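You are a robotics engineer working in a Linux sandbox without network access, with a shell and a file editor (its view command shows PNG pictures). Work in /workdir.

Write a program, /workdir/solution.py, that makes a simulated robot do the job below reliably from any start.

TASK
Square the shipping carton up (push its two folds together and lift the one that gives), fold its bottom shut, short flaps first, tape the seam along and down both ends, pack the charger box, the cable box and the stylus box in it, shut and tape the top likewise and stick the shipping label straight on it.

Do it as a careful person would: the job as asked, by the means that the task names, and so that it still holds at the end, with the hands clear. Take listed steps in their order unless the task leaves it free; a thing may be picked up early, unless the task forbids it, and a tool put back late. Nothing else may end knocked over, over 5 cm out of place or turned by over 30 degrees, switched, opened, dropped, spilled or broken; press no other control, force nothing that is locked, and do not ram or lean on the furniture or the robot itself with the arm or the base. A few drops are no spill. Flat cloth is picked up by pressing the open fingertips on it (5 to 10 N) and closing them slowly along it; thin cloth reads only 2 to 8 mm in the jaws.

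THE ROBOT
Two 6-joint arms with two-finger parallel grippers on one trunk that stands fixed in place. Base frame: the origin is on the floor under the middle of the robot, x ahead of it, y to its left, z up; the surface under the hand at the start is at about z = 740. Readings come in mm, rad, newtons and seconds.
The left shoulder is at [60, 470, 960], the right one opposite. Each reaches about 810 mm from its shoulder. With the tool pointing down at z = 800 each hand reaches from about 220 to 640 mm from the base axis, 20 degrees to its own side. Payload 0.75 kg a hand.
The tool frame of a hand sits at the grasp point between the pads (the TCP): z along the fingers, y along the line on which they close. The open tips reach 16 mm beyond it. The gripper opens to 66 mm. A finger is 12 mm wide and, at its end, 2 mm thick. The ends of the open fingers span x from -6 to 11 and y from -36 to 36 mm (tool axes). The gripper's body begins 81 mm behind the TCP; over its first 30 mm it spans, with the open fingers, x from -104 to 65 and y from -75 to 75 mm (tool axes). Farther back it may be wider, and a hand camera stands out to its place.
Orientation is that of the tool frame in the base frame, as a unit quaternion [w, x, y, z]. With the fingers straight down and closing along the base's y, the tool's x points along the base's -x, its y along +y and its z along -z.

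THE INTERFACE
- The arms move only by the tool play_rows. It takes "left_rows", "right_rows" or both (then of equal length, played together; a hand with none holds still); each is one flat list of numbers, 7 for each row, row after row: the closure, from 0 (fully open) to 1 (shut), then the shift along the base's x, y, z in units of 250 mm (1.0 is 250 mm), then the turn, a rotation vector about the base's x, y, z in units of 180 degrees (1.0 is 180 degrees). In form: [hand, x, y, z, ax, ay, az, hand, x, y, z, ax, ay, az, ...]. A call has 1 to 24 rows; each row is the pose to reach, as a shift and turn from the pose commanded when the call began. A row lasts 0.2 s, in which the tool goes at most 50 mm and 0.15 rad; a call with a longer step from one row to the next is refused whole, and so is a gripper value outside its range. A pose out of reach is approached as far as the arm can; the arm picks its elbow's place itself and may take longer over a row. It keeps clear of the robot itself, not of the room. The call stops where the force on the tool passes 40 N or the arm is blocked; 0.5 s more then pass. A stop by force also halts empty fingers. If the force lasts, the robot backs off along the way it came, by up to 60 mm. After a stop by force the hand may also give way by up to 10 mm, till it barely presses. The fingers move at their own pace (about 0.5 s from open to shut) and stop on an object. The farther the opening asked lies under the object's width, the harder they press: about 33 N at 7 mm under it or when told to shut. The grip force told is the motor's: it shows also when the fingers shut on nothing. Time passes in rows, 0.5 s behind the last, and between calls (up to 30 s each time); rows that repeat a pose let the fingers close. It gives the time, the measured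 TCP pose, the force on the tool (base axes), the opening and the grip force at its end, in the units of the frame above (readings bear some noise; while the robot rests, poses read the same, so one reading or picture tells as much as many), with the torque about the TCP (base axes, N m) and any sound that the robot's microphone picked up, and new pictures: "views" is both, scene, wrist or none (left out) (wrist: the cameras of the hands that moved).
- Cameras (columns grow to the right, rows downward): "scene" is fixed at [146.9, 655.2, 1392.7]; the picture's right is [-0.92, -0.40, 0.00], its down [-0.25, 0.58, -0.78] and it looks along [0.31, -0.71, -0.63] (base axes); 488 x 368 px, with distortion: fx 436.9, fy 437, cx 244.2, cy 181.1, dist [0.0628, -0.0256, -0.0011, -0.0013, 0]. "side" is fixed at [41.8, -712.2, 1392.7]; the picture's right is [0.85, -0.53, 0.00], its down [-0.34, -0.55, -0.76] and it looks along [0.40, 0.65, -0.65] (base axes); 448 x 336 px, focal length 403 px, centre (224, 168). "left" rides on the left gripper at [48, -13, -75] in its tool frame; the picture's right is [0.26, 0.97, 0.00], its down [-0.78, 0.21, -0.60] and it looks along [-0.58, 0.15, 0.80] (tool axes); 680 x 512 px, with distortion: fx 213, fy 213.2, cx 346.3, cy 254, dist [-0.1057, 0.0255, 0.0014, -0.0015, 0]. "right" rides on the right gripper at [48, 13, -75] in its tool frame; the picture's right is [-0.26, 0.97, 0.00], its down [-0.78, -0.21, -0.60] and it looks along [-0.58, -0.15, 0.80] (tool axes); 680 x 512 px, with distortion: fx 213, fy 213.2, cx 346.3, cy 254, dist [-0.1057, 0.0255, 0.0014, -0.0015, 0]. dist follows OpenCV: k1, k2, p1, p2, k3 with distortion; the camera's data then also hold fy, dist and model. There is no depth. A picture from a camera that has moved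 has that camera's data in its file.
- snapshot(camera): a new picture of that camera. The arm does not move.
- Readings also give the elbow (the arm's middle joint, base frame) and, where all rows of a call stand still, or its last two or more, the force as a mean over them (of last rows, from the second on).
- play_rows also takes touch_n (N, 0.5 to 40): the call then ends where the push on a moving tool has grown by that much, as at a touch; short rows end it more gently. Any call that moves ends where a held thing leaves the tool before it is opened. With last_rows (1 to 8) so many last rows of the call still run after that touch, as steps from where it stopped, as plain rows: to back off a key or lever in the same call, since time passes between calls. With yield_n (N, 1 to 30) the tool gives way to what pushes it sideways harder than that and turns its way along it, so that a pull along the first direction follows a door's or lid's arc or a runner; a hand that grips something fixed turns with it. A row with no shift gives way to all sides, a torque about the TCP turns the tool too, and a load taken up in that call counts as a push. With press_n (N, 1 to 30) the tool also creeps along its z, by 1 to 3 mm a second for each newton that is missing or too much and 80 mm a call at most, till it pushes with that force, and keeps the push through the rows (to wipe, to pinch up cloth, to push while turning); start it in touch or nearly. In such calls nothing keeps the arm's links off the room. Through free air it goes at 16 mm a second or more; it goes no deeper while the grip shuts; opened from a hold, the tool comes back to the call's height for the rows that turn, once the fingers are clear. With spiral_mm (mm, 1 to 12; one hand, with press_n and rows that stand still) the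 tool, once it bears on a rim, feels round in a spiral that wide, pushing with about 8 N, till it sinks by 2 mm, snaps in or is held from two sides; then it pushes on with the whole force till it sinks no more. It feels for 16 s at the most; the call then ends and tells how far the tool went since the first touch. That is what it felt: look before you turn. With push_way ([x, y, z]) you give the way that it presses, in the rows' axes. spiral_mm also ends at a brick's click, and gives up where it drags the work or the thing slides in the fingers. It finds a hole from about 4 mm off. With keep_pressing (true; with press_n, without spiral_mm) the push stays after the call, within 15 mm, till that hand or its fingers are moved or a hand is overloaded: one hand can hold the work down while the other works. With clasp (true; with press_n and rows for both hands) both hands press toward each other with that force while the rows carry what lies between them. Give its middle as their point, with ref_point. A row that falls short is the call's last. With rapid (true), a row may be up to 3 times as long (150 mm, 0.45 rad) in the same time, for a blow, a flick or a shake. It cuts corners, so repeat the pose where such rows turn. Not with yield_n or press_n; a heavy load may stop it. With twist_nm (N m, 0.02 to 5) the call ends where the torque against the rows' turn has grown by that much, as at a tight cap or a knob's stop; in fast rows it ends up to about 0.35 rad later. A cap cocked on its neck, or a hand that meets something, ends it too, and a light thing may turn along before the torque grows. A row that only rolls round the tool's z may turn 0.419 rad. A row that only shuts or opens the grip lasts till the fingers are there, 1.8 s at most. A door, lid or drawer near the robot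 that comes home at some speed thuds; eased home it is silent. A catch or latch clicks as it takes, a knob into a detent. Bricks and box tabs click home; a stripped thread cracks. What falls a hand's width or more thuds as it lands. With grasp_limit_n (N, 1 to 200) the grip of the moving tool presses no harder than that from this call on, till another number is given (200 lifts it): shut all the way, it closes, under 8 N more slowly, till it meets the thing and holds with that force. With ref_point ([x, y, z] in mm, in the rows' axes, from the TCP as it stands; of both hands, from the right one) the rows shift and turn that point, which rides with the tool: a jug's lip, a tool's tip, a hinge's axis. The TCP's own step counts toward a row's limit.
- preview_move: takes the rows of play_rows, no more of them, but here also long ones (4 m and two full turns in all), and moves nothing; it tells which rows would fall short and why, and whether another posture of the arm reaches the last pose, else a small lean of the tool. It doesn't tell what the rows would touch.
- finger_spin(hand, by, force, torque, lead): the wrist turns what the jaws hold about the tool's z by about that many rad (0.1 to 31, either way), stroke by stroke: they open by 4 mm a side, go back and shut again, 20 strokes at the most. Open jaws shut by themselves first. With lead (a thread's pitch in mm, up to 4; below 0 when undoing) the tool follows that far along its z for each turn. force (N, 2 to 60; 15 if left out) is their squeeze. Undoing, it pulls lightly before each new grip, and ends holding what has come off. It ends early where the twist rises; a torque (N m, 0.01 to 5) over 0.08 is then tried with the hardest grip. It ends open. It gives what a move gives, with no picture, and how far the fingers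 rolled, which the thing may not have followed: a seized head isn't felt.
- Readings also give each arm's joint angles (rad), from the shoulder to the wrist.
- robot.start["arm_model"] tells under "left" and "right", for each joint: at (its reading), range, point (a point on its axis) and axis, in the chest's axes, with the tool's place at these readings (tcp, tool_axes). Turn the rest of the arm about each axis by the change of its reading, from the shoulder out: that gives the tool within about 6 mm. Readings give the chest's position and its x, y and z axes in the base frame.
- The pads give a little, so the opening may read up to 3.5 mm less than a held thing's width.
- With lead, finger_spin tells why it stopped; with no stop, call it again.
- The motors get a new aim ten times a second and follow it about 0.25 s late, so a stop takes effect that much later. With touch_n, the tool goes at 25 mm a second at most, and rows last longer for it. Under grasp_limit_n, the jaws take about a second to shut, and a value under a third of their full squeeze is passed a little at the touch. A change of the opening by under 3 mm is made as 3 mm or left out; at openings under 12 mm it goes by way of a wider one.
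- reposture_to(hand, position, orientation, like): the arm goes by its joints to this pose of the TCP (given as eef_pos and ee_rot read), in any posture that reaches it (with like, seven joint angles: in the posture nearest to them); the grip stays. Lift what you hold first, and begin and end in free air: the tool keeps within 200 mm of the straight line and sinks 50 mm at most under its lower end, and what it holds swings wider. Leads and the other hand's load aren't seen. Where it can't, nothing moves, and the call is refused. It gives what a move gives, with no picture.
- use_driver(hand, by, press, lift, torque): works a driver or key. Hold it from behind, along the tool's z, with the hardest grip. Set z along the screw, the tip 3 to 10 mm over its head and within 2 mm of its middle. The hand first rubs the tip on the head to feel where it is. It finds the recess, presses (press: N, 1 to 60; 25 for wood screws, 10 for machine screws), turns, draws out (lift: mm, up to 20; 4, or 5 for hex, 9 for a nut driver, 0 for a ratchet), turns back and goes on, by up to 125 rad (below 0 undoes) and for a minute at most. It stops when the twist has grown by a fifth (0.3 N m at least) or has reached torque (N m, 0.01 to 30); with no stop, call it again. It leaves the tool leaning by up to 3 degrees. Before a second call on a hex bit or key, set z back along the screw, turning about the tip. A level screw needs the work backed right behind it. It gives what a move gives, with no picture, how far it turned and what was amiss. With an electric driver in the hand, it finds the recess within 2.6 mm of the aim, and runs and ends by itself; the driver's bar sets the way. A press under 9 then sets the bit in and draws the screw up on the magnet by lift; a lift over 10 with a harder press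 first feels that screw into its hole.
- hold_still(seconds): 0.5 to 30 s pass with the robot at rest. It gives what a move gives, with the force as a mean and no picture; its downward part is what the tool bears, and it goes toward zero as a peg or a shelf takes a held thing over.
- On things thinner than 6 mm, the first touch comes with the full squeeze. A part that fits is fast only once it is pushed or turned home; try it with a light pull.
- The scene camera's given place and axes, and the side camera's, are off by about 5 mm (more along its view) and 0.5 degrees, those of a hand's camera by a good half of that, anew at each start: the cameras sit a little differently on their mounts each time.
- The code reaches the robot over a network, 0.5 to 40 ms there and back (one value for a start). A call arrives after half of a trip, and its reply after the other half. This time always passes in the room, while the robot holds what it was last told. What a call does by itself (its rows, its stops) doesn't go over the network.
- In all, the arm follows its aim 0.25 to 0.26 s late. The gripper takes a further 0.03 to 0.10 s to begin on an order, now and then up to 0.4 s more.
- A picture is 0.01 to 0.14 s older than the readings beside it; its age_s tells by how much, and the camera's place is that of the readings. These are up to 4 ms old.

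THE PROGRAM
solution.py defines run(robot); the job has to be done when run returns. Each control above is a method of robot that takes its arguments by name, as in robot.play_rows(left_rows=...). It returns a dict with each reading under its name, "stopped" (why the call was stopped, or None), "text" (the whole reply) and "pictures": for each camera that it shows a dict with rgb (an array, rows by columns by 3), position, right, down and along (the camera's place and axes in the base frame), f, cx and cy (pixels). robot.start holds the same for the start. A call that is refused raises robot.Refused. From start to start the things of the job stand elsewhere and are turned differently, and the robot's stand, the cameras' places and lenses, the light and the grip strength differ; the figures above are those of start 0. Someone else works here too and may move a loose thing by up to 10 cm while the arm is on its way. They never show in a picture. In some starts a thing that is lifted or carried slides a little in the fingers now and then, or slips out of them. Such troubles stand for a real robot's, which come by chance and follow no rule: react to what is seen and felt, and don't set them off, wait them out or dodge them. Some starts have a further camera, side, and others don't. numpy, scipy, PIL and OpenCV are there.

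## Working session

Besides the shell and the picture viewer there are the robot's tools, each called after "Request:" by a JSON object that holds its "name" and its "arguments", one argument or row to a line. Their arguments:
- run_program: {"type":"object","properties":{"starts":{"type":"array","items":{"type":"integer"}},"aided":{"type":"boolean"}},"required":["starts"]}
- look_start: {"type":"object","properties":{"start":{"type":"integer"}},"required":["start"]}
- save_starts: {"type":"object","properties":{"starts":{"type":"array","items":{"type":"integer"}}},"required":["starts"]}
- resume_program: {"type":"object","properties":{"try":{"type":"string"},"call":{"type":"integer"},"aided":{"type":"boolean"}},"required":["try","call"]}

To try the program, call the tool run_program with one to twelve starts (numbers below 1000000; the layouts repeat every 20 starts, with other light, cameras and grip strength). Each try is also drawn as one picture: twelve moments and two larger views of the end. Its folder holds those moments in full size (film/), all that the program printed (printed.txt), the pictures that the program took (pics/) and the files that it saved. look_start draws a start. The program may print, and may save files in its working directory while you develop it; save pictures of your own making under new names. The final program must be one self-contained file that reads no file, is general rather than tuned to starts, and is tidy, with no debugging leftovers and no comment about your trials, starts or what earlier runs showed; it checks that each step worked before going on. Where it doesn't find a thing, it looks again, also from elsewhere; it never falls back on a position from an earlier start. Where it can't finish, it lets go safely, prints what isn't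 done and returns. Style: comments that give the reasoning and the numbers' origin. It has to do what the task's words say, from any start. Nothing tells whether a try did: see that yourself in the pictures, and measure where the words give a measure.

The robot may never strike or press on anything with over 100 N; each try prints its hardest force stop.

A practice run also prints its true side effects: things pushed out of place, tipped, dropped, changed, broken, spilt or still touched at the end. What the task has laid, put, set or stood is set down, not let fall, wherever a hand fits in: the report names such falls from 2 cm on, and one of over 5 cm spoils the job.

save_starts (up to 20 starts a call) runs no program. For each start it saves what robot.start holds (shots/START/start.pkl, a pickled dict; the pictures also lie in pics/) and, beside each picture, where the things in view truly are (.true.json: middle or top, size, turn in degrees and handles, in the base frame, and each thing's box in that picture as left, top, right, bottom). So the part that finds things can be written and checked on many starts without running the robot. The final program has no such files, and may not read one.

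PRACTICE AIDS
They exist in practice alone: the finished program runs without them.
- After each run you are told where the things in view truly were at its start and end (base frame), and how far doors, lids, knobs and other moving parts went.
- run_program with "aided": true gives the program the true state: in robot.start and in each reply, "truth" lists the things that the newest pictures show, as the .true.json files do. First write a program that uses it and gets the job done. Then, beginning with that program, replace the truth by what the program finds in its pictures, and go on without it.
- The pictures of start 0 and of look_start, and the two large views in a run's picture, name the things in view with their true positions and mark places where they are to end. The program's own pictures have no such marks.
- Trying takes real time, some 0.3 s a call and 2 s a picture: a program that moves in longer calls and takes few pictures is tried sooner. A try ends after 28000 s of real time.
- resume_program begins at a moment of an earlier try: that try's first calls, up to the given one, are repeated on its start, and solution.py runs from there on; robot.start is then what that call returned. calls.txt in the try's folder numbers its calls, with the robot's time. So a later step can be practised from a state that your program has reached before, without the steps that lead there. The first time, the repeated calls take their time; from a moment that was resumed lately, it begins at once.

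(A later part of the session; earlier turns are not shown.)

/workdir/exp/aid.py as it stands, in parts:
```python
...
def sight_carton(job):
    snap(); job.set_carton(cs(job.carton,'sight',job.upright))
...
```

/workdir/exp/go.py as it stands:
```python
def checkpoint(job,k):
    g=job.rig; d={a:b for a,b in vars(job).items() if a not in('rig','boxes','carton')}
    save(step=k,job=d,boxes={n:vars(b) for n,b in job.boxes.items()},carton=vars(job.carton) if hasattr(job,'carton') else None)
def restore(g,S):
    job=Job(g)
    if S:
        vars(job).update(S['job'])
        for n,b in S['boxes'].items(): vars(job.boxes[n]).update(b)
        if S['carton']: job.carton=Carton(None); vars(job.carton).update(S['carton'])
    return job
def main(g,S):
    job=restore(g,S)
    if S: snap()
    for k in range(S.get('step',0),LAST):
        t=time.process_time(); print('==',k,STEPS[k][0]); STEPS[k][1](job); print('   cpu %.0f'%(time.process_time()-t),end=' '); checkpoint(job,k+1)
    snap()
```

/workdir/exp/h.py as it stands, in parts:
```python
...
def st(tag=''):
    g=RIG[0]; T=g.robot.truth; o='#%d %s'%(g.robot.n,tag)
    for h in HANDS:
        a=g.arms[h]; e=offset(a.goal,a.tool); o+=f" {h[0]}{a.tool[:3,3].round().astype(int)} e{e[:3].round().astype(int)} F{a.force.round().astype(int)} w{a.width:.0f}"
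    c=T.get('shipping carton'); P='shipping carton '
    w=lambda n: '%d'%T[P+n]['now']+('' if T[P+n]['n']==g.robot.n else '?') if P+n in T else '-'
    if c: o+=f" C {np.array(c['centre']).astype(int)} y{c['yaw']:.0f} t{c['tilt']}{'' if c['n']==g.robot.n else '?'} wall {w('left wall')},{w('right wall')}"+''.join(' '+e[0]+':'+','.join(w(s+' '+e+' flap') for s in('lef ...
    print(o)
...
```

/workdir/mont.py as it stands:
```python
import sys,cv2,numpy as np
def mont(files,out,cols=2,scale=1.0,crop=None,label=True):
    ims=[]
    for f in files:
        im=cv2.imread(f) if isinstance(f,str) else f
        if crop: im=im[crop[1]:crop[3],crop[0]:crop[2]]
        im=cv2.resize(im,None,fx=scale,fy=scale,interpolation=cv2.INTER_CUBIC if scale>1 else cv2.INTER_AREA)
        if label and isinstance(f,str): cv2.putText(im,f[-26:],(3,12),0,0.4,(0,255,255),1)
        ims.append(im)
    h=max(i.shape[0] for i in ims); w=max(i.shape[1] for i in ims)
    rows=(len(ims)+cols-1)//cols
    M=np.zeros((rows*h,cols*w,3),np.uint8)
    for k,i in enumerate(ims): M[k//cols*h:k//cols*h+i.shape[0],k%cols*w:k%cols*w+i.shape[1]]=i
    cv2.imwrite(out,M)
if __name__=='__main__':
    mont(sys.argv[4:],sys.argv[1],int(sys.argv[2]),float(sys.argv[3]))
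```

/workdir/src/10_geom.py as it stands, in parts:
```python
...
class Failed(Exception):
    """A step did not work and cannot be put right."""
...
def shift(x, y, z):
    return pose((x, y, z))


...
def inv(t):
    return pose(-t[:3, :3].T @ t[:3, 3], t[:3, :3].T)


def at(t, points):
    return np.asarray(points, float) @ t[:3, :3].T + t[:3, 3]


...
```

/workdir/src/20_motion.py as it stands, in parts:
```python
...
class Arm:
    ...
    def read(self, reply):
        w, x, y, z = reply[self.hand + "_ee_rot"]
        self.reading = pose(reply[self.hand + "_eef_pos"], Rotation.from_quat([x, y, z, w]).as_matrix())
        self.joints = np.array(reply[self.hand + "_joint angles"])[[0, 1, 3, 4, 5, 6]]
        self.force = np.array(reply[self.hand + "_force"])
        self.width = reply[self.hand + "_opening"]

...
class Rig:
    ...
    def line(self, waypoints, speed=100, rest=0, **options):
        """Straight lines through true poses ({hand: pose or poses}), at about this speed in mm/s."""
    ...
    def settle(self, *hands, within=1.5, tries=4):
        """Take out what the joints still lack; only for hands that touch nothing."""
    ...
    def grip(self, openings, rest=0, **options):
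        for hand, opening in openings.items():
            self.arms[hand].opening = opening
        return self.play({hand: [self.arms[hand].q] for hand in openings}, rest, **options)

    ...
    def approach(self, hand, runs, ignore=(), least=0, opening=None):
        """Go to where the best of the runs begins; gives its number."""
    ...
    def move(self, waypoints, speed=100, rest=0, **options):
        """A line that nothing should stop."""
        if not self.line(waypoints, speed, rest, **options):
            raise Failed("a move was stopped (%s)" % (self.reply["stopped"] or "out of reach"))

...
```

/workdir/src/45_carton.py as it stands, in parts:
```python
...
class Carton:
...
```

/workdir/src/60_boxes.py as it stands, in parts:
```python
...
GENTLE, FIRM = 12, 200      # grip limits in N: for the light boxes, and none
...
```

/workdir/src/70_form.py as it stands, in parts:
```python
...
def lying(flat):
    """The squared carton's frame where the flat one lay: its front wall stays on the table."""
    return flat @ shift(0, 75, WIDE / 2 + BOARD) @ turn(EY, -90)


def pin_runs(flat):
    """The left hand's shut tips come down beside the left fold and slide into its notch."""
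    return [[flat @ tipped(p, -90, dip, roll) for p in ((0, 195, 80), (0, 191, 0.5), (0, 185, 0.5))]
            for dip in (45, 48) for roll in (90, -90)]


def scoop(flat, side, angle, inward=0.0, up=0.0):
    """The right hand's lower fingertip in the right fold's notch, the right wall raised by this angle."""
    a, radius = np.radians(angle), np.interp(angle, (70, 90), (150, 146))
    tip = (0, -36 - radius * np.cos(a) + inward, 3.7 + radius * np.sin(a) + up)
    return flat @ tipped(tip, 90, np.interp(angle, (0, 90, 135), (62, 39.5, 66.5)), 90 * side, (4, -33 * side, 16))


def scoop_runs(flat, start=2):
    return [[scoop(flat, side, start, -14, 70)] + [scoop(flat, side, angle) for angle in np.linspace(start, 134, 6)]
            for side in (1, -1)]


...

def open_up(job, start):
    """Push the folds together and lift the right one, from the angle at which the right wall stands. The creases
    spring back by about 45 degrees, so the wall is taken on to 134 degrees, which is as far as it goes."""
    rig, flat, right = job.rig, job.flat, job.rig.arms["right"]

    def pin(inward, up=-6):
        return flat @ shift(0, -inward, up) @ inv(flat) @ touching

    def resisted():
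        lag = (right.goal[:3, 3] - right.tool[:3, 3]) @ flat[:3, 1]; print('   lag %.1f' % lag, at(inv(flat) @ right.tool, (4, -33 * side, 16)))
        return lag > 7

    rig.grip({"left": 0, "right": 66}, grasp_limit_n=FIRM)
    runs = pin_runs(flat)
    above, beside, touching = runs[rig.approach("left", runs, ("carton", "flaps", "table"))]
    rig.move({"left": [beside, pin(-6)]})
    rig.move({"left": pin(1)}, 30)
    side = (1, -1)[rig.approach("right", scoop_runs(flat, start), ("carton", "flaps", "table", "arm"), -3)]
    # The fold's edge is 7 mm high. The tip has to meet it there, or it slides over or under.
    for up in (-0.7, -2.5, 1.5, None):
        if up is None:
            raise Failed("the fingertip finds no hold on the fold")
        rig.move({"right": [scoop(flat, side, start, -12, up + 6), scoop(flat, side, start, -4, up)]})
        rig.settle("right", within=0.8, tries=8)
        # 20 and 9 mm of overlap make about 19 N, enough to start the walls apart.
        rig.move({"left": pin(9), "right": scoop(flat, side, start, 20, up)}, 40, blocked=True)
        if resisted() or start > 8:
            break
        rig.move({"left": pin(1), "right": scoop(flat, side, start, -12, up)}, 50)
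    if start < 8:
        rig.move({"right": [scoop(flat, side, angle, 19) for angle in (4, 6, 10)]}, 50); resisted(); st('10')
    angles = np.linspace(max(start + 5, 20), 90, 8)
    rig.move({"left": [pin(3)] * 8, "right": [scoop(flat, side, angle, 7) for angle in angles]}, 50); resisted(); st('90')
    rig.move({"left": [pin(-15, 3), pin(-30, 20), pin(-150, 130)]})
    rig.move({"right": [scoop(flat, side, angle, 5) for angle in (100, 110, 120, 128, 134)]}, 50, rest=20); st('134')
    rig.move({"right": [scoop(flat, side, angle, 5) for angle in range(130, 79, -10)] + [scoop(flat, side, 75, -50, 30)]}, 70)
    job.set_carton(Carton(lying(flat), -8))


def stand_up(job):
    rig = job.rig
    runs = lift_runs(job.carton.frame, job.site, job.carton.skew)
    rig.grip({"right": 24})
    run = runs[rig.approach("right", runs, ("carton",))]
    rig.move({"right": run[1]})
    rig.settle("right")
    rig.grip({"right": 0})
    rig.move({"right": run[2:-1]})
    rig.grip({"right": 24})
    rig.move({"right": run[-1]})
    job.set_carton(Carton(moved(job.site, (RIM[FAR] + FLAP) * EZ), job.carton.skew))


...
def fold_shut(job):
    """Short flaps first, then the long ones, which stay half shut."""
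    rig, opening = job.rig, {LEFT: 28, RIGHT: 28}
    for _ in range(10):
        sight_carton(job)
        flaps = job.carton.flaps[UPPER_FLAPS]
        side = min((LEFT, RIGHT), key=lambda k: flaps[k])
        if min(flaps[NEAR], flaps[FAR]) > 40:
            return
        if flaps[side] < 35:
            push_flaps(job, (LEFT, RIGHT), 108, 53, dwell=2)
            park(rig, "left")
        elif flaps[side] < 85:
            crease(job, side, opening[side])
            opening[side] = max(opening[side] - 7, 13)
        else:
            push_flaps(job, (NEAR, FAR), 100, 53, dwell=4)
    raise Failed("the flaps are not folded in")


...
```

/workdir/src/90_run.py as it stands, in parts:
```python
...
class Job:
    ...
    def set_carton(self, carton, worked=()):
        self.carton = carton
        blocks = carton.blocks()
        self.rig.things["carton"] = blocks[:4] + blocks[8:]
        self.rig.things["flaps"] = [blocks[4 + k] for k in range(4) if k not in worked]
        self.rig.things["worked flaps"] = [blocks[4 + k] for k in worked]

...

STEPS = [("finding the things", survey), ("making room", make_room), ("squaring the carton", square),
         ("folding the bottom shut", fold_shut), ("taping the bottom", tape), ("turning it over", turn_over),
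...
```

Request:
{"name": "resume_program", "arguments": {
  "try": "048_start13",
  "call": 102,
  "aided": true
}}

```text
start 13: the program ran to its end; ended at 249 s after 32 calls; force stops 0; side effects: none; picture: runs/049_start13/film.png
truly, at the start (base frame, mm): shipping carton middle [425.0, -175.0, 742.0], turned -90.0 degrees; charger box middle [427.0, 10.0, 758.0], turned 13.0 degrees; shipping carton inside top [380.0, -175.0, 818.0], turned -90.0 degrees; cable box middle [434.0, 150.0, 752.0], turned 140.0 degrees; stylus box middle [329.0, 128.0, 751.0], turned 106.0 degrees; shipping label middle [535.0, 95.0, 815.0], turned -90.0 degrees; shipping carton left bottom flap middle [340.0, -140.0, 748.0], turned to 0.0 degrees (shut 90.0, open 0.0); shipping carton front bottom flap middle [336.0, -175.0, 742.0], turned to 0.0 degrees (shut 90.0, open 0.0); shipping carton left wall middle [425.0, -140.0, 748.0], turned to 2.0 degrees (shut 90.0, open 0.0); shipping carton back bottom flap middle [336.0, -325.0, 751.0], turned to 0.0 degrees (shut 90.0, open 0.0); shipping carton back wall middle [425.0, -325.0, 751.0], turned to 178.0 degrees (shut 90.0, open 0.0); shipping carton right bottom flap middle [340.0, -360.0, 744.0], turned to -0.0 degrees (shut 90.0, open 0.0); shipping carton left top flap middle [510.0, -140.0, 748.0], turned to 0.0 degrees (shut 90.0, open 0.0); shipping carton front top flap middle [514.0, -175.0, 742.0], turned to 0.0 degrees (shut 90.0, open 0.0); shipping carton right wall middle [425.0, -360.0, 744.0], turned to 2.0 degrees (shut 90.0, open 0.0); shipping carton back top flap middle [514.0, -325.0, 751.0], turned to 0.0 degrees (shut 90.0, open 0.0)
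truly, at the end (base frame, mm): shipping carton middle [393.0, -195.0, 742.0], turned -90.0 degrees; charger box middle [378.0, 238.0, 758.0], turned 44.0 degrees; shipping carton inside top [349.0, -195.0, 818.0], turned -90.0 degrees; cable box middle [434.0, 150.0, 752.0], turned 140.0 degrees; stylus box middle [280.0, 201.0, 751.0], turned 90.0 degrees; shipping label middle [535.0, 95.0, 815.0], turned -90.0 degrees; shipping carton right wall middle [394.0, -319.0, 817.0], turned to 80.6 degrees (shut 90.0, open 0.0); shipping carton right top flap middle [478.0, -319.0, 817.0], turned to -0.0 degrees (shut 90.0, open 0.0); shipping carton back wall middle [393.0, -219.0, 893.0], turned to 99.4 degrees (shut 90.0, open 0.0); shipping carton right bottom flap middle [309.0, -319.0, 817.0], turned to -0.0 degrees (shut 90.0, open 0.0); shipping carton left wall middle [393.0, -96.0, 818.0], turned to 80.6 degrees (shut 90.0, open 0.0); shipping carton back top flap middle [482.0, -219.0, 893.0], turned to 0.0 degrees (shut 90.0, open 0.0); shipping carton back bottom flap middle [305.0, -220.0, 893.0], turned to 0.0 degrees (shut 90.0, open 0.0); label feeder middle [561.0, 95.0, 777.0], turned -90.0 degrees; shipping carton left top flap middle [478.0, -95.0, 818.0], turned to 0.0 degrees (shut 90.0, open 0.0); shipping carton left bottom flap middle [308.0, -96.0, 818.0], turned to 0.0 degrees (shut 90.0, open 0.0)
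truly, parts that move: shipping carton left bottom flap turns from 90 (shut) to 0 (open) degrees: 0 at the start, 0 to 0 on the way, 0 at the end; shipping carton front bottom flap turns from 90 (shut) to 0 (open) degrees: 0 at the start, 0 to 0 on the way, 0 at the end; shipping carton left wall turns from 90 (shut) to 0 (open) degrees: 2 at the start, 2 to 135 on the way, 80.6 at the end; shipping carton back bottom flap turns from 90 (shut) to 0 (open) degrees: 0 at the start, 0 to 0 on the way, 0 at the end; shipping carton back wall turns from 90 (shut) to 0 (open) degrees: 178 at the start, 45 to 178 on the way, 99.4 at the end; shipping carton right bottom flap turns from 90 (shut) to 0 (open) degrees: -0 at the start, -0 to -0 on the way, -0 at the end; shipping carton left top flap turns from 90 (shut) to 0 (open) degrees: 0 at the start, 0 to 0 on the way, 0 at the end; shipping carton front top flap turns from 90 (shut) to 0 (open) degrees: 0 at the start, 0 to 0 on the way, 0 at the end
EXC
```

```bash
cd /workdir && ./o
```

```text
runs/049_start13
== 2 squaring the carton
   approach left 0 of 4 gap 46 [ 0.9  0.8  1.3 -2.2 -0.6  0.2]
   approach right 0 of 2 gap 13 [-0.2  0.3  2.1  0.6  1.  -0.6]
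   lag 18.5 [   8.4 -185.2   10.1]
   lag 16.7 [   6.1 -182.5   31.7]
#25 10 l[407 -74 751] e[13  7  5] F[-10  23  12] w0 r[ 408 -429  802] e[  6 -17   1] F[  7 -16  -5] w66 C [ 399 -194  742] y-90 t0 wall 10,10 b:0,0,0?,0 t:0,0,0,0
   lag -0.5 [  2.3 -28.1 154.6]
#26 90 l[405 -70 751] e[11  4  5] F[10 -7 -6] w0 r[ 404 -288  930] e[2 0 5] F[ 2 -2 12] w65 C [ 397 -192  743] y-91 t0 wall 92,92 b:0,0,0?,0 t:0,0,0,0
#29 134 l[394  79 883] e[0 1 1] F[ 7 -5 -5] w0 r[ 403 -172  880] e[1 2 3] F[-8 -7  6] w66 C [ 395 -193  742] y-90 t0 wall 135,135 b:0,0,0?,0 t:0,0,0,0
#31 sight l e[0 1 2] F[ 5 -4 -5] r e[-2  0 -2] F[-2  1 -8] C [ 393 -207  817] [  0 -90   0] skew -9 [[0, 0, 0, 0], [0, 0, 0, 0]] mf1
   approach right 9 of 12 gap -1 [ 1.7  0.2  2.6 -1.6  1.3  1.2]
Traceback (most recent call last):
  File "solution.py", line 1576, in run
    try: main(g,S)
         ~~~~^^^^^
  File "solution.py", line 1633, in main
    t=time.process_time(); print('==',k,STEPS[k][0]); STEPS[k][1](job); print('   cpu %.0f'%(time.process_time()-t),end=' '); checkpoint(job,k+1)
                                                      ~~~~~~~~~~~^^^^^
  File "solution.py", line 1526, in square
    stand_up(job)
    ~~~~~~~~^^^^^
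  File "solution.py", line 1047, in stand_up
    run = runs[rig.approach("right", runs, ("carton",))]
               ~~~~~~~~~~~~^^^^^^^^^^^^^^^^^^^^^^^^^^^^
  File "solution.py", line 442, in approach
    raise Failed("the %s hand has no room" % hand)
<run_path>.Failed: the right hand has no room
```

```bash
cd /workdir && sed -i 's/run = runs\[rig.approach("right", runs, ("carton",))\]/run = runs[rig.approach("right", runs, ("carton", "flaps"))]/' src/70_form.py && ./go 12 runs/048_start13/state_102.pkl
```

```text
(no output)
```

Request:
{"name": "resume_program", "arguments": {
  "try": "048_start13",
  "call": 102,
  "aided": true
}}

```text
start 13: the program ran to its end; ended at 229 s after 24 calls; force stops 1, the hardest at 40 N; side effects: ship carton is still touched; picture: runs/050_start13/film.png
truly, at the start (base frame, mm): shipping carton middle [425.0, -175.0, 742.0], turned -90.0 degrees; charger box middle [427.0, 10.0, 758.0], turned 13.0 degrees; shipping carton inside top [380.0, -175.0, 818.0], turned -90.0 degrees; cable box middle [434.0, 150.0, 752.0], turned 140.0 degrees; stylus box middle [329.0, 128.0, 751.0], turned 106.0 degrees; shipping label middle [535.0, 95.0, 815.0], turned -90.0 degrees; shipping carton left bottom flap middle [340.0, -140.0, 748.0], turned to 0.0 degrees (shut 90.0, open 0.0); shipping carton front bottom flap middle [336.0, -175.0, 742.0], turned to 0.0 degrees (shut 90.0, open 0.0); shipping carton left wall middle [425.0, -140.0, 748.0], turned to 2.0 degrees (shut 90.0, open 0.0); shipping carton back bottom flap middle [336.0, -325.0, 751.0], turned to 0.0 degrees (shut 90.0, open 0.0); shipping carton back wall middle [425.0, -325.0, 751.0], turned to 178.0 degrees (shut 90.0, open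 0.0); shipping carton right bottom flap middle [340.0, -360.0, 744.0], turned to -0.0 degrees (shut 90.0, open 0.0); shipping carton left top flap middle [510.0, -140.0, 748.0], turned to 0.0 degrees (shut 90.0, open 0.0); shipping carton front top flap middle [514.0, -175.0, 742.0], turned to 0.0 degrees (shut 90.0, open 0.0); shipping carton right wall middle [425.0, -360.0, 744.0], turned to 2.0 degrees (shut 90.0, open 0.0); shipping carton back top flap middle [514.0, -325.0, 751.0], turned to 0.0 degrees (shut 90.0, open 0.0)
truly, at the end (base frame, mm): shipping carton middle [409.0, -185.0, 751.0], turned -89.0 degrees; charger box middle [378.0, 238.0, 758.0], turned 44.0 degrees; shipping carton inside top [364.0, -181.0, 827.0], turned -89.0 degrees; cable box middle [434.0, 150.0, 752.0], turned 140.0 degrees; stylus box middle [280.0, 201.0, 751.0], turned 90.0 degrees; shipping label middle [535.0, 95.0, 815.0], turned -90.0 degrees; shipping carton left wall middle [408.0, -145.0, 773.0], turned to 16.2 degrees (shut 90.0, open 0.0); shipping carton left bottom flap middle [323.0, -147.0, 773.0], turned to 0.0 degrees (shut 90.0, open 0.0); shipping carton left top flap middle [493.0, -144.0, 773.0], turned to 0.0 degrees (shut 90.0, open 0.0); shipping carton back wall middle [411.0, -326.0, 807.0], turned to 163.8 degrees (shut 90.0, open 0.0); shipping carton right wall middle [412.0, -366.0, 785.0], turned to 16.2 degrees (shut 90.0, open 0.0); shipping carton front bottom flap middle [320.0, -187.0, 751.0], turned to 0.0 degrees (shut 90.0, open 0.0); shipping carton front top flap middle [498.0, -184.0, 751.0], turned to 0.0 degrees (shut 90.0, open 0.0); shipping carton right top flap middle [497.0, -364.0, 785.0], turned to -0.0 degrees (shut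 90.0, open 0.0); shipping carton back top flap middle [500.0, -324.0, 807.0], turned to 0.0 degrees (shut 90.0, open 0.0); shipping carton right bottom flap middle [327.0, -367.0, 785.0], turned to -0.0 degrees (shut 90.0, open 0.0)
truly, parts that move: shipping carton left bottom flap turns from 90 (shut) to 0 (open) degrees: 0 at the start, 0 to 0 on the way, 0 at the end; shipping carton front bottom flap turns from 90 (shut) to 0 (open) degrees: 0 at the start, 0 to 0 on the way, 0 at the end; shipping carton left wall turns from 90 (shut) to 0 (open) degrees: 2 at the start, 2 to 16.8 on the way, 16.2 at the end; shipping carton back bottom flap turns from 90 (shut) to 0 (open) degrees: 0 at the start, 0 to 0 on the way, 0 at the end; shipping carton back wall turns from 90 (shut) to 0 (open) degrees: 178 at the start, 163.2 to 178 on the way, 163.8 at the end; shipping carton right bottom flap turns from 90 (shut) to 0 (open) degrees: -0 at the start, -0 to -0 on the way, -0 at the end; shipping carton left top flap turns from 90 (shut) to 0 (open) degrees: 0 at the start, 0 to 0 on the way, 0 at the end; shipping carton front top flap turns from 90 (shut) to 0 (open) degrees: 0 at the start, 0 to 0 on the way, 0 at the end
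EXC
```

```bash
cd /workdir && ./o
```

```text
runs/050_start13
== 2 squaring the carton
   approach left 0 of 4 gap 46 [ 0.9  0.8  1.3 -2.2 -0.6  0.2]
   approach right 0 of 2 gap 13 [-0.2  0.3  2.1  0.6  1.  -0.6]
   lag 19.5 [  -0.9 -185.9    6. ]
   lag 18.6 [   2.8 -184.4   30.3]
#23 10 l[403 -74 751] e[9 6 5] F[-14  28  16] w0 r[ 404 -431  800] e[  2 -19   0] F[ -2 -18  -6] w66 C [ 403 -194  750] y-90 t4 wall 2,2 b:0,0,0,0 t:0,0,0?,0
  #24 STOP stopped in row 17 (right hand): the force on the tool passed its limit at 40 N (the readings are from after the stop); the commanded pose is now the measured one
Traceback (most recent call last):
  File "solution.py", line 1576, in run
    try: main(g,S)
         ~~~~^^^^^
  File "solution.py", line 1633, in main
    t=time.process_time(); print('==',k,STEPS[k][0]); STEPS[k][1](job); print('   cpu %.0f'%(time.process_time()-t),end=' '); checkpoint(job,k+1)
                                                      ~~~~~~~~~~~^^^^^
  File "solution.py", line 1524, in square
    open_up(job, 2)
    ~~~~~~~^^^^^^^^
  File "solution.py", line 1036, in open_up
    rig.move({"left": [pin(3)] * 8, "right": [scoop(flat, side, angle, 7) for angle in angles]}, 50); resisted(); st('90')
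    ~~~~~~~~^^^^^^^^^^^^^^^^^^^^^^^^^^^^^^^^^^^^^^^^^^^^^^^^^^^^^^^^^^^^^^^^^^^^^^^^^^^^^^^^^^^^^^^^
  File "solution.py", line 450, in move
    raise Failed("a move was stopped (%s)" % (self.reply["stopped"] or "out of reach"))
<run_path>.Failed: a move was stopped (stopped in row 17 (right hand): the force on the tool passed its limit at 40 N (the readings are from after the stop); the commanded pose is now the measured one)
```

```bash
cd /workdir
python3 - <<'E'
p='src/70_form.py'; s=open(p).read()
a=s.index('def open_up('); b=s.index('def stand_up(')
s=s[:a]+'''def open_up(job, start):
    """Push the folds together and lift the right one, from the angle at which the right wall stands. The creases
    spring back by about 45 degrees, so the wall is taken on to 134 degrees, which is as far as it goes."""
    rig, flat, (left, right) = job.rig, job.flat, job.rig.arms.values()

    def pin(inward, up=-6):
        return flat @ shift(0, -inward, up) @ inv(flat) @ touching

    def tip():
        return at(inv(flat) @ right.tool, (4, -33 * side, 16))

    def apart():
        return np.linalg.norm((at(inv(flat) @ left.tool, (4, 0, 16)) - tip())[1:])

    def gives(height):
        """The fold's edge is 7 mm high, and only a push near its hinge starts the walls apart."""
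        rig.move({"left": [pin(1)] * 2, "right": [scoop(flat, side, 2, -9, 5), scoop(flat, side, 2, -4)]}, 50)
        rig.settle("right")
        up = 0
        for _ in range(10):
            rig.move({"right": scoop(flat, side, 2, 1, up)}, blocked=True)
            if abs(height - tip()[2]) < 0.5:
                break
            up += height - tip()[2]
        # 20 and 9 mm of overlap make about 19 N.
        rig.move({"left": pin(9), "right": scoop(flat, side, 2, 20, up)}, 40, blocked=True)
        before = apart(); print('   pushed', tip(), 'up %.1f apart %.1f' % (up, before))
        if before < 360:
            return False
        rising = [scoop(flat, side, angle, inward) for angle, inward in ((5, 20), (10, 19), (16, 16), (23, 13))]
        free = rig.line({"right": rising}, 40); print('   lifted', tip(), 'apart %.1f' % apart()); st('23')
        # At 23 degrees the folds are 7 mm nearer; a carton that only rose as a plank keeps its length.
        if free and 3.5 < before - apart() < 14:
            return True
        rig.move({"left": [pin(1)] * 2, "right": [scoop(flat, side, 10, 4), scoop(flat, side, 2, -3)]}, 40)
        return False

    rig.grip({"left": 0, "right": 66}, grasp_limit_n=FIRM)
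    runs = pin_runs(flat)
    above, beside, touching = runs[rig.approach("left", runs, ("carton", "flaps", "table"))]
    rig.move({"left": [beside, pin(-6)]})
    side = (1, -1)[rig.approach("right", scoop_runs(flat, start), ("carton", "flaps", "table", "arm"), -3)]
    if start > 12:
        rig.move({"left": pin(3), "right": scoop(flat, side, start, -10)})
        rig.settle("right")
        rig.move({"right": scoop(flat, side, start, 8)}, 40)
    elif not any(gives(height) for height in (9.3, 10.6, 8.0)):
        raise Failed("the fold does not give")
    angles = np.linspace(max(start + 5, 30), 90, 7)
    rig.move({"left": [pin(3)] * 7, "right": [scoop(flat, side, angle, 7) for angle in angles]}, 50); st('90')
    rig.move({"left": [pin(-15, 3), pin(-30, 20), pin(-150, 130)]})
    rig.move({"right": [scoop(flat, side, angle, 5) for angle in (100, 110, 120, 128, 134)]}, 50, rest=20); st('134')
    rig.move({"right": [scoop(flat, side, angle, 5) for angle in range(130, 79, -10)] + [scoop(flat, side, 75, -50, 30)]}, 70)
    job.set_carton(Carton(lying(flat), -8))


'''+s[b:]
open(p,'w').write(s)
p='src/90_run.py'; s=open(p).read()
s=s.replace('''    sight_carton(job)
    stand_up(job)
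''','''    sight_carton(job)
''').replace('("squaring the carton", square),','("squaring the carton", square), ("standing it up", stand_up),')
open(p,'w').write(s)
E
./go 13 runs/048_start13/state_102.pkl
```

```text
(no output)
```

Request:
{"name": "resume_program", "arguments": {
  "try": "048_start13",
  "call": 102,
  "aided": true
}}

```text
start 13: the program ran to its end; ended at 321 s after 77 calls; force stops 1, the hardest at 40 N; side effects: none; picture: runs/051_start13/film.png
truly, at the start (base frame, mm): shipping carton middle [425.0, -175.0, 742.0], turned -90.0 degrees; charger box middle [427.0, 10.0, 758.0], turned 13.0 degrees; shipping carton inside top [380.0, -175.0, 818.0], turned -90.0 degrees; cable box middle [434.0, 150.0, 752.0], turned 140.0 degrees; stylus box middle [329.0, 128.0, 751.0], turned 106.0 degrees; shipping label middle [535.0, 95.0, 815.0], turned -90.0 degrees; shipping carton left bottom flap middle [340.0, -140.0, 748.0], turned to 0.0 degrees (shut 90.0, open 0.0); shipping carton front bottom flap middle [336.0, -175.0, 742.0], turned to 0.0 degrees (shut 90.0, open 0.0); shipping carton left wall middle [425.0, -140.0, 748.0], turned to 2.0 degrees (shut 90.0, open 0.0); shipping carton back bottom flap middle [336.0, -325.0, 751.0], turned to 0.0 degrees (shut 90.0, open 0.0); shipping carton back wall middle [425.0, -325.0, 751.0], turned to 178.0 degrees (shut 90.0, open 0.0); shipping carton right bottom flap middle [340.0, -360.0, 744.0], turned to -0.0 degrees (shut 90.0, open 0.0); shipping carton left top flap middle [510.0, -140.0, 748.0], turned to 0.0 degrees (shut 90.0, open 0.0); shipping carton front top flap middle [514.0, -175.0, 742.0], turned to 0.0 degrees (shut 90.0, open 0.0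); shipping carton right wall middle [425.0, -360.0, 744.0], turned to 2.0 degrees (shut 90.0, open 0.0); shipping carton back top flap middle [514.0, -325.0, 751.0], turned to 0.0 degrees (shut 90.0, open 0.0)
truly, at the end (base frame, mm): shipping carton middle [358.0, -240.0, 866.0], turned -7.0 degrees; charger box middle [378.0, 238.0, 758.0], turned 44.0 degrees; shipping carton inside top [367.0, -164.0, 911.0], turned -7.0 degrees; cable box middle [434.0, 150.0, 752.0], turned 140.0 degrees; stylus box middle [280.0, 201.0, 751.0], turned 90.0 degrees; shipping label middle [535.0, 95.0, 815.0], turned -90.0 degrees; shipping carton front bottom flap middle [358.0, -241.0, 955.0], turned to -1.2 degrees (shut 90.0, open 0.0); shipping carton left bottom flap middle [296.0, -166.0, 951.0], turned to 1.4 degrees (shut 90.0, open 0.0); shipping carton right bottom flap middle [515.0, -195.0, 951.0], turned to 1.4 degrees (shut 90.0, open 0.0); shipping carton back bottom flap middle [453.0, -120.0, 955.0], turned to -1.3 degrees (shut 90.0, open 0.0); shipping carton left wall middle [295.0, -165.0, 866.0], turned to 57.7 degrees (shut 90.0, open 0.0); shipping carton right wall middle [516.0, -195.0, 866.0], turned to 57.7 degrees (shut 90.0, open 0.0); shipping carton back wall middle [453.0, -121.0, 866.0], turned to 122.3 degrees (shut 90.0, open 0.0); shipping carton front top flap middle [358.0, -241.0, 778.0], turned to -1.1 degrees (shut 90.0, open 0.0); shipping carton left top flap middle [295.0, -165.0, 782.0], turned to 0.0 degrees (shut 90.0, open 0.0); shipping carton right top flap middle [516.0, -195.0, 782.0], turned to -0.0 degrees (shut 90.0, open 0.0)
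truly, parts that move: shipping carton left bottom flap turns from 90 (shut) to 0 (open) degrees: 0 at the start, 0 to 1.4 on the way, 1.4 at the end; shipping carton front bottom flap turns from 90 (shut) to 0 (open) degrees: 0 at the start, -1.2 to 0.1 on the way, -1.2 at the end; shipping carton left wall turns from 90 (shut) to 0 (open) degrees: 2 at the start, 2 to 135 on the way, 57.7 at the end; shipping carton back bottom flap turns from 90 (shut) to 0 (open) degrees: 0 at the start, -4.5 to 0 on the way, -1.3 at the end; shipping carton back wall turns from 90 (shut) to 0 (open) degrees: 178 at the start, 45 to 178 on the way, 122.3 at the end; shipping carton right bottom flap turns from 90 (shut) to 0 (open) degrees: -0 at the start, -0 to 1.4 on the way, 1.4 at the end; shipping carton left top flap turns from 90 (shut) to 0 (open) degrees: 0 at the start, 0 to 0 on the way, 0 at the end; shipping carton front top flap turns from 90 (shut) to 0 (open) degrees: 0 at the start, -1.2 to 0.7 on the way, -1.1 at the end
EXC
```

```bash
cd /workdir && ./o
```

```text
runs/051_start13
== 2 squaring the carton
   approach left 0 of 4 gap 46 [ 0.9  0.8  1.3 -2.2 -0.6  0.2]
   approach right 0 of 2 gap 13 [-0.2  0.3  2.1  0.6  1.  -0.6]
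   pushed [  -3.4 -183.9   10.2] up 11.7 apart 368.2
  #24 STOP stopped in row 4 (left hand): the force on the tool passed its limit at 40 N (the readings are from after the stop); the commanded pose is now the measured one
   lifted [   1.1 -183.1   25.1] apart 368.7
#24 23 l[407 -72 751] e[-1  0  0] F[-1  2  2] w0 r[ 403 -430  795] e[0 0 0] F[-5 -2  3] w66 C [ 404 -192  744] y-91 t1 wall 4,4 b:0,0,0,0 t:0,0,0?,0
   pushed [   4.8 -183.9    9.3] up 0.3 apart 368.9
   lifted [   4.2 -172.2   64.3] apart 361.8
#40 23 l[406 -72 759] e[12  9 13] F[-8 21  3] w0 r[ 406 -421  836] e[  4 -11   2] F[-3 -8 -6] w66 C [ 397 -191  744] y-94 t1 wall 24,24 b:0,0,0,0 t:0,0,0?,0
#41 90 l[402 -72 757] e[ 8  3 12] F[ 5 -2 -5] w0 r[ 408 -290  931] e[ 6 -2  5] F[ 6 -3 10] w66 C [ 392 -194  745] y-95 t2 wall 94,94 b:0,0?,0,0 t:0,0,0,0
#44 134 l[394  78 890] e[ 0 -1  8] F[ 6 -5 -5] w0 r[ 406 -175  880] e[ 4 -1  3] F[-7 -5  3] w66 C [ 382 -195  742] y-92 t0 wall 135,135 b:0,0,0?,0 t:0,0,0,0
#46 sight l e[0 0 9] F[ 4 -4 -4] r e[ 1 -2  0] F[-1  1 -8] C [ 381 -208  818] [ -1 -90  -1] skew -8 [[0, 0, 0, 0], [0, 0, 0, 0]] mf1
   cpu 0 saved at 148
== 3 standing it up
   approach right 9 of 12 gap 8 [ 1.7  0.2  2.6 -1.5  1.3  1.2]
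   cpu 0 saved at 160
== 4 folding the bottom shut
#59 sight l e[ 0  0 12] F[ 3 -2 -2] r e[-4 13  1] F[-8 -4 -8] C [ 340 -190  866] [ 0  0 14] skew -11 [[-1, 0, 0, 0], [1, 0, 0, 0]] mf1
   approach left 1 of 36 gap 21 [ 1.   0.3  1.6 -2.2 -0.6  0.3]
   approach right 11 of 16 gap 11 [-0.  -0.1  2.1  0.8  1.3  1.3]
#76 sight l e[-10   9  12] F[ 8 -4  6] r e[ 0 -1  4] F[ 3  2 -4] C [ 406 -180  866] [ 0  0 83] skew -32 [[-1, 1, -1, 1], [1, 0, -1, 0]] mf4
   approach left 0 of 36 gap -inf None
Traceback (most recent call last):
  File "solution.py", line 1592, in run
    try: main(g,S)
         ~~~~^^^^^
  File "solution.py", line 1649, in main
    t=time.process_time(); print('==',k,STEPS[k][0]); STEPS[k][1](job); print('   cpu %.0f'%(time.process_time()-t),end=' '); checkpoint(job,k+1)
                                                      ~~~~~~~~~~~^^^^^
  File "solution.py", line 1145, in fold_shut
    push_flaps(job, (LEFT, RIGHT), 108, 53, dwell=2)
    ~~~~~~~~~~^^^^^^^^^^^^^^^^^^^^^^^^^^^^^^^^^^^^^^
  File "solution.py", line 1100, in push_flaps
    runs[hand] = options[rig.approach(hand, options, ("carton", "worked flaps", "arm"), -8)]
                         ~~~~~~~~~~~~^^^^^^^^^^^^^^^^^^^^^^^^^^^^^^^^^^^^^^^^^^^^^^^^^^^^^^
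  File "solution.py", line 442, in approach
    raise Failed("the %s hand has no room" % hand)
<run_path>.Failed: the left hand has no room
```

```bash
cd /workdir && ls && wc -l src/*.py exp/*.py && cat go && cat o && cat pv && cat ld.py
```

```text
cal1.pkl
cal1.py
cal2.py
dev.py
exp
go
lay.py
ld.py
mk.sh
mont.py
o
pics
pv
runs
shots
solution.py
src
st14.pkl
start0
v
   168 src/10_geom.py
   315 src/20_motion.py
   130 src/30_view.py
   129 src/40_calibrate.py
    38 src/45_carton.py
   124 src/60_boxes.py
   266 src/70_form.py
   186 src/80_tape.py
    46 src/85_label.py
   109 src/90_run.py
    42 exp/aid.py
    78 exp/base.py
    42 exp/base2.py
    17 exp/e1.py
    15 exp/e10.py
    19 exp/e11.py
    10 exp/e12.py
    13 exp/e13.py
    26 exp/e14.py
    14 exp/e15.py
    31 exp/e16.py
    39 exp/e17.py
    31 exp/e18.py
    17 exp/e19.py
    20 exp/e2.py
    19 exp/e20.py
    24 exp/e21.py
     8 exp/e22.py
    16 exp/e23.py
    14 exp/e24.py
    10 exp/e25.py
    11 exp/e26.py
    16 exp/e27.py
    13 exp/e28.py
    15 exp/e29.py
    26 exp/e3.py
    22 exp/e30.py
    19 exp/e4.py
     9 exp/e5.py
    20 exp/e6.py
     9 exp/e7.py
    16 exp/e8.py
    17 exp/e9.py
    16 exp/go.py
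    81 exp/h.py
    26 exp/kin.py
  2332 total
#!/bin/bash
# go LAST [state.pkl] : build the pipeline (steps < LAST) with the harness; SEE=... picks the perception files
cd /workdir
{ cat src/[1-4]*.py ${SEE:-exp/aid.py} src/[6-9]*.py exp/h.py exp/go.py $MORE; echo "LAST=$1"; python3 -c "
import sys
print('STATE=',repr(open(sys.argv[1],'rb').read()) if len(sys.argv)>1 else None)" $2; } > solution.py
python3 -m py_compile solution.py && rm -rf __pycache__
#!/bin/bash
cd /workdir; D=$(ls -d runs/* | tail -1); echo $D; cat $D/out.txt
#!/bin/bash
# pv N cols scale : montage of the newest run's last N pictures
cd /workdir; D=$(ls -d runs/* | tail -1); python3 mont.py v/a.png ${2:-3} ${3:-0.7} $(ls $D/pics/*.png | sort | tail -$1)
import glob,pickle,json,os
for f in sorted(glob.glob('/workdir/src/[1-5]*.py'))+([] if os.environ.get('REAL') else ['/workdir/exp/aid.py'])+sorted(glob.glob('/workdir/src/[6-9]*.py')): exec(compile(open(f).read(),f,'exec'))
from mont import mont
np.set_printoptions(precision=2,suppress=True,linewidth=200)
def last(k=1): return sorted(glob.glob('runs/*'))[-k]
def rpose(r,h):
    w,x,y,z=r[h+'_ee_rot']; return pose(r[h+'_eef_pos'],Rotation.from_quat([x,y,z,w]).as_matrix())
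def q6(r,h): return np.array(r[h+'_joint angles'])[[0,1,3,4,5,6]]
def things(s):
    T={}
    for f in glob.glob(f'shots/{s}/pics/*.true.json'):
        for t in json.load(open(f))['things']: T[t['name']]=t
    return T
def load(D): return pickle.load(open(D+'/log.pkl','rb'))
def plane(v,T,u0,u1,v0,v1,s=2,grid=20,gain=1.0):
    "picture of the plane z=0 of frame T; columns = T's x, rows = T's y"
    X,Y=np.meshgrid(np.arange(u0,u1,1/s),np.arange(v0,v1,1/s)); P=at(T,np.dstack([X,Y,0*X]))
    im=np.clip(v.sample(v.rgb,v.project(P))*gain,0,255).astype(np.uint8)[:,:,::-1].copy()
    if grid:
        for x in range(-1000,1000,grid):
            if u0<x<u1: im[::3,int((x-u0)*s)]=(0,255,255); cv2.putText(im,str(x),(int((x-u0)*s)+1,10),0,.33,(0,0,255),1)
            if v0<x<v1: im[int((x-v0)*s),::3]=(0,255,255); cv2.putText(im,str(x),(0,int((x-v0)*s)-1),0,.33,(0,0,255),1)
    return im
def views(f):
    out=[]
    for d in pickle.load(open(f,'rb')):
        v=View.__new__(View); vars(v).update(d); out.append(v)
    return out
def bgr(v): return np.clip(v.rgb,0,255).astype(np.uint8)[:,:,::-1].copy()
exec(open('/workdir/exp/h.py').read().replace('precision=1','precision=1'))
class _R: pass
def replay(D,n):
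    "Rig-like state at reply n of run D"
    L=load(D); R=_R(); R.truth={}; R.n=n
    for d in L[:n]:
        for t in d.get('truth') or []: R.truth[t['name']]=dict(t,n=d['n'])
        if 'left_eef_pos' in d: R.start=d
    g=Rig(R); RIG[:]=[g]
    for h in HANDS: g.arms[h].error=L[n-1]['err'][h]
    return g
exec(open('/workdir/exp/go.py').read())
def offline(f):
    S=pickle.load(open(f,'rb')); R=_R(); R.truth=S['truth']; R.n=0; R.start=pickle.load(open('/workdir/shots/0/start.pkl','rb'))
    g=Rig(R); RIG[:]=[g]; g.things=S['things']
    for h in HANDS: vars(g.arms[h]).update(S['arms'][h])
    return restore(g,S)
```

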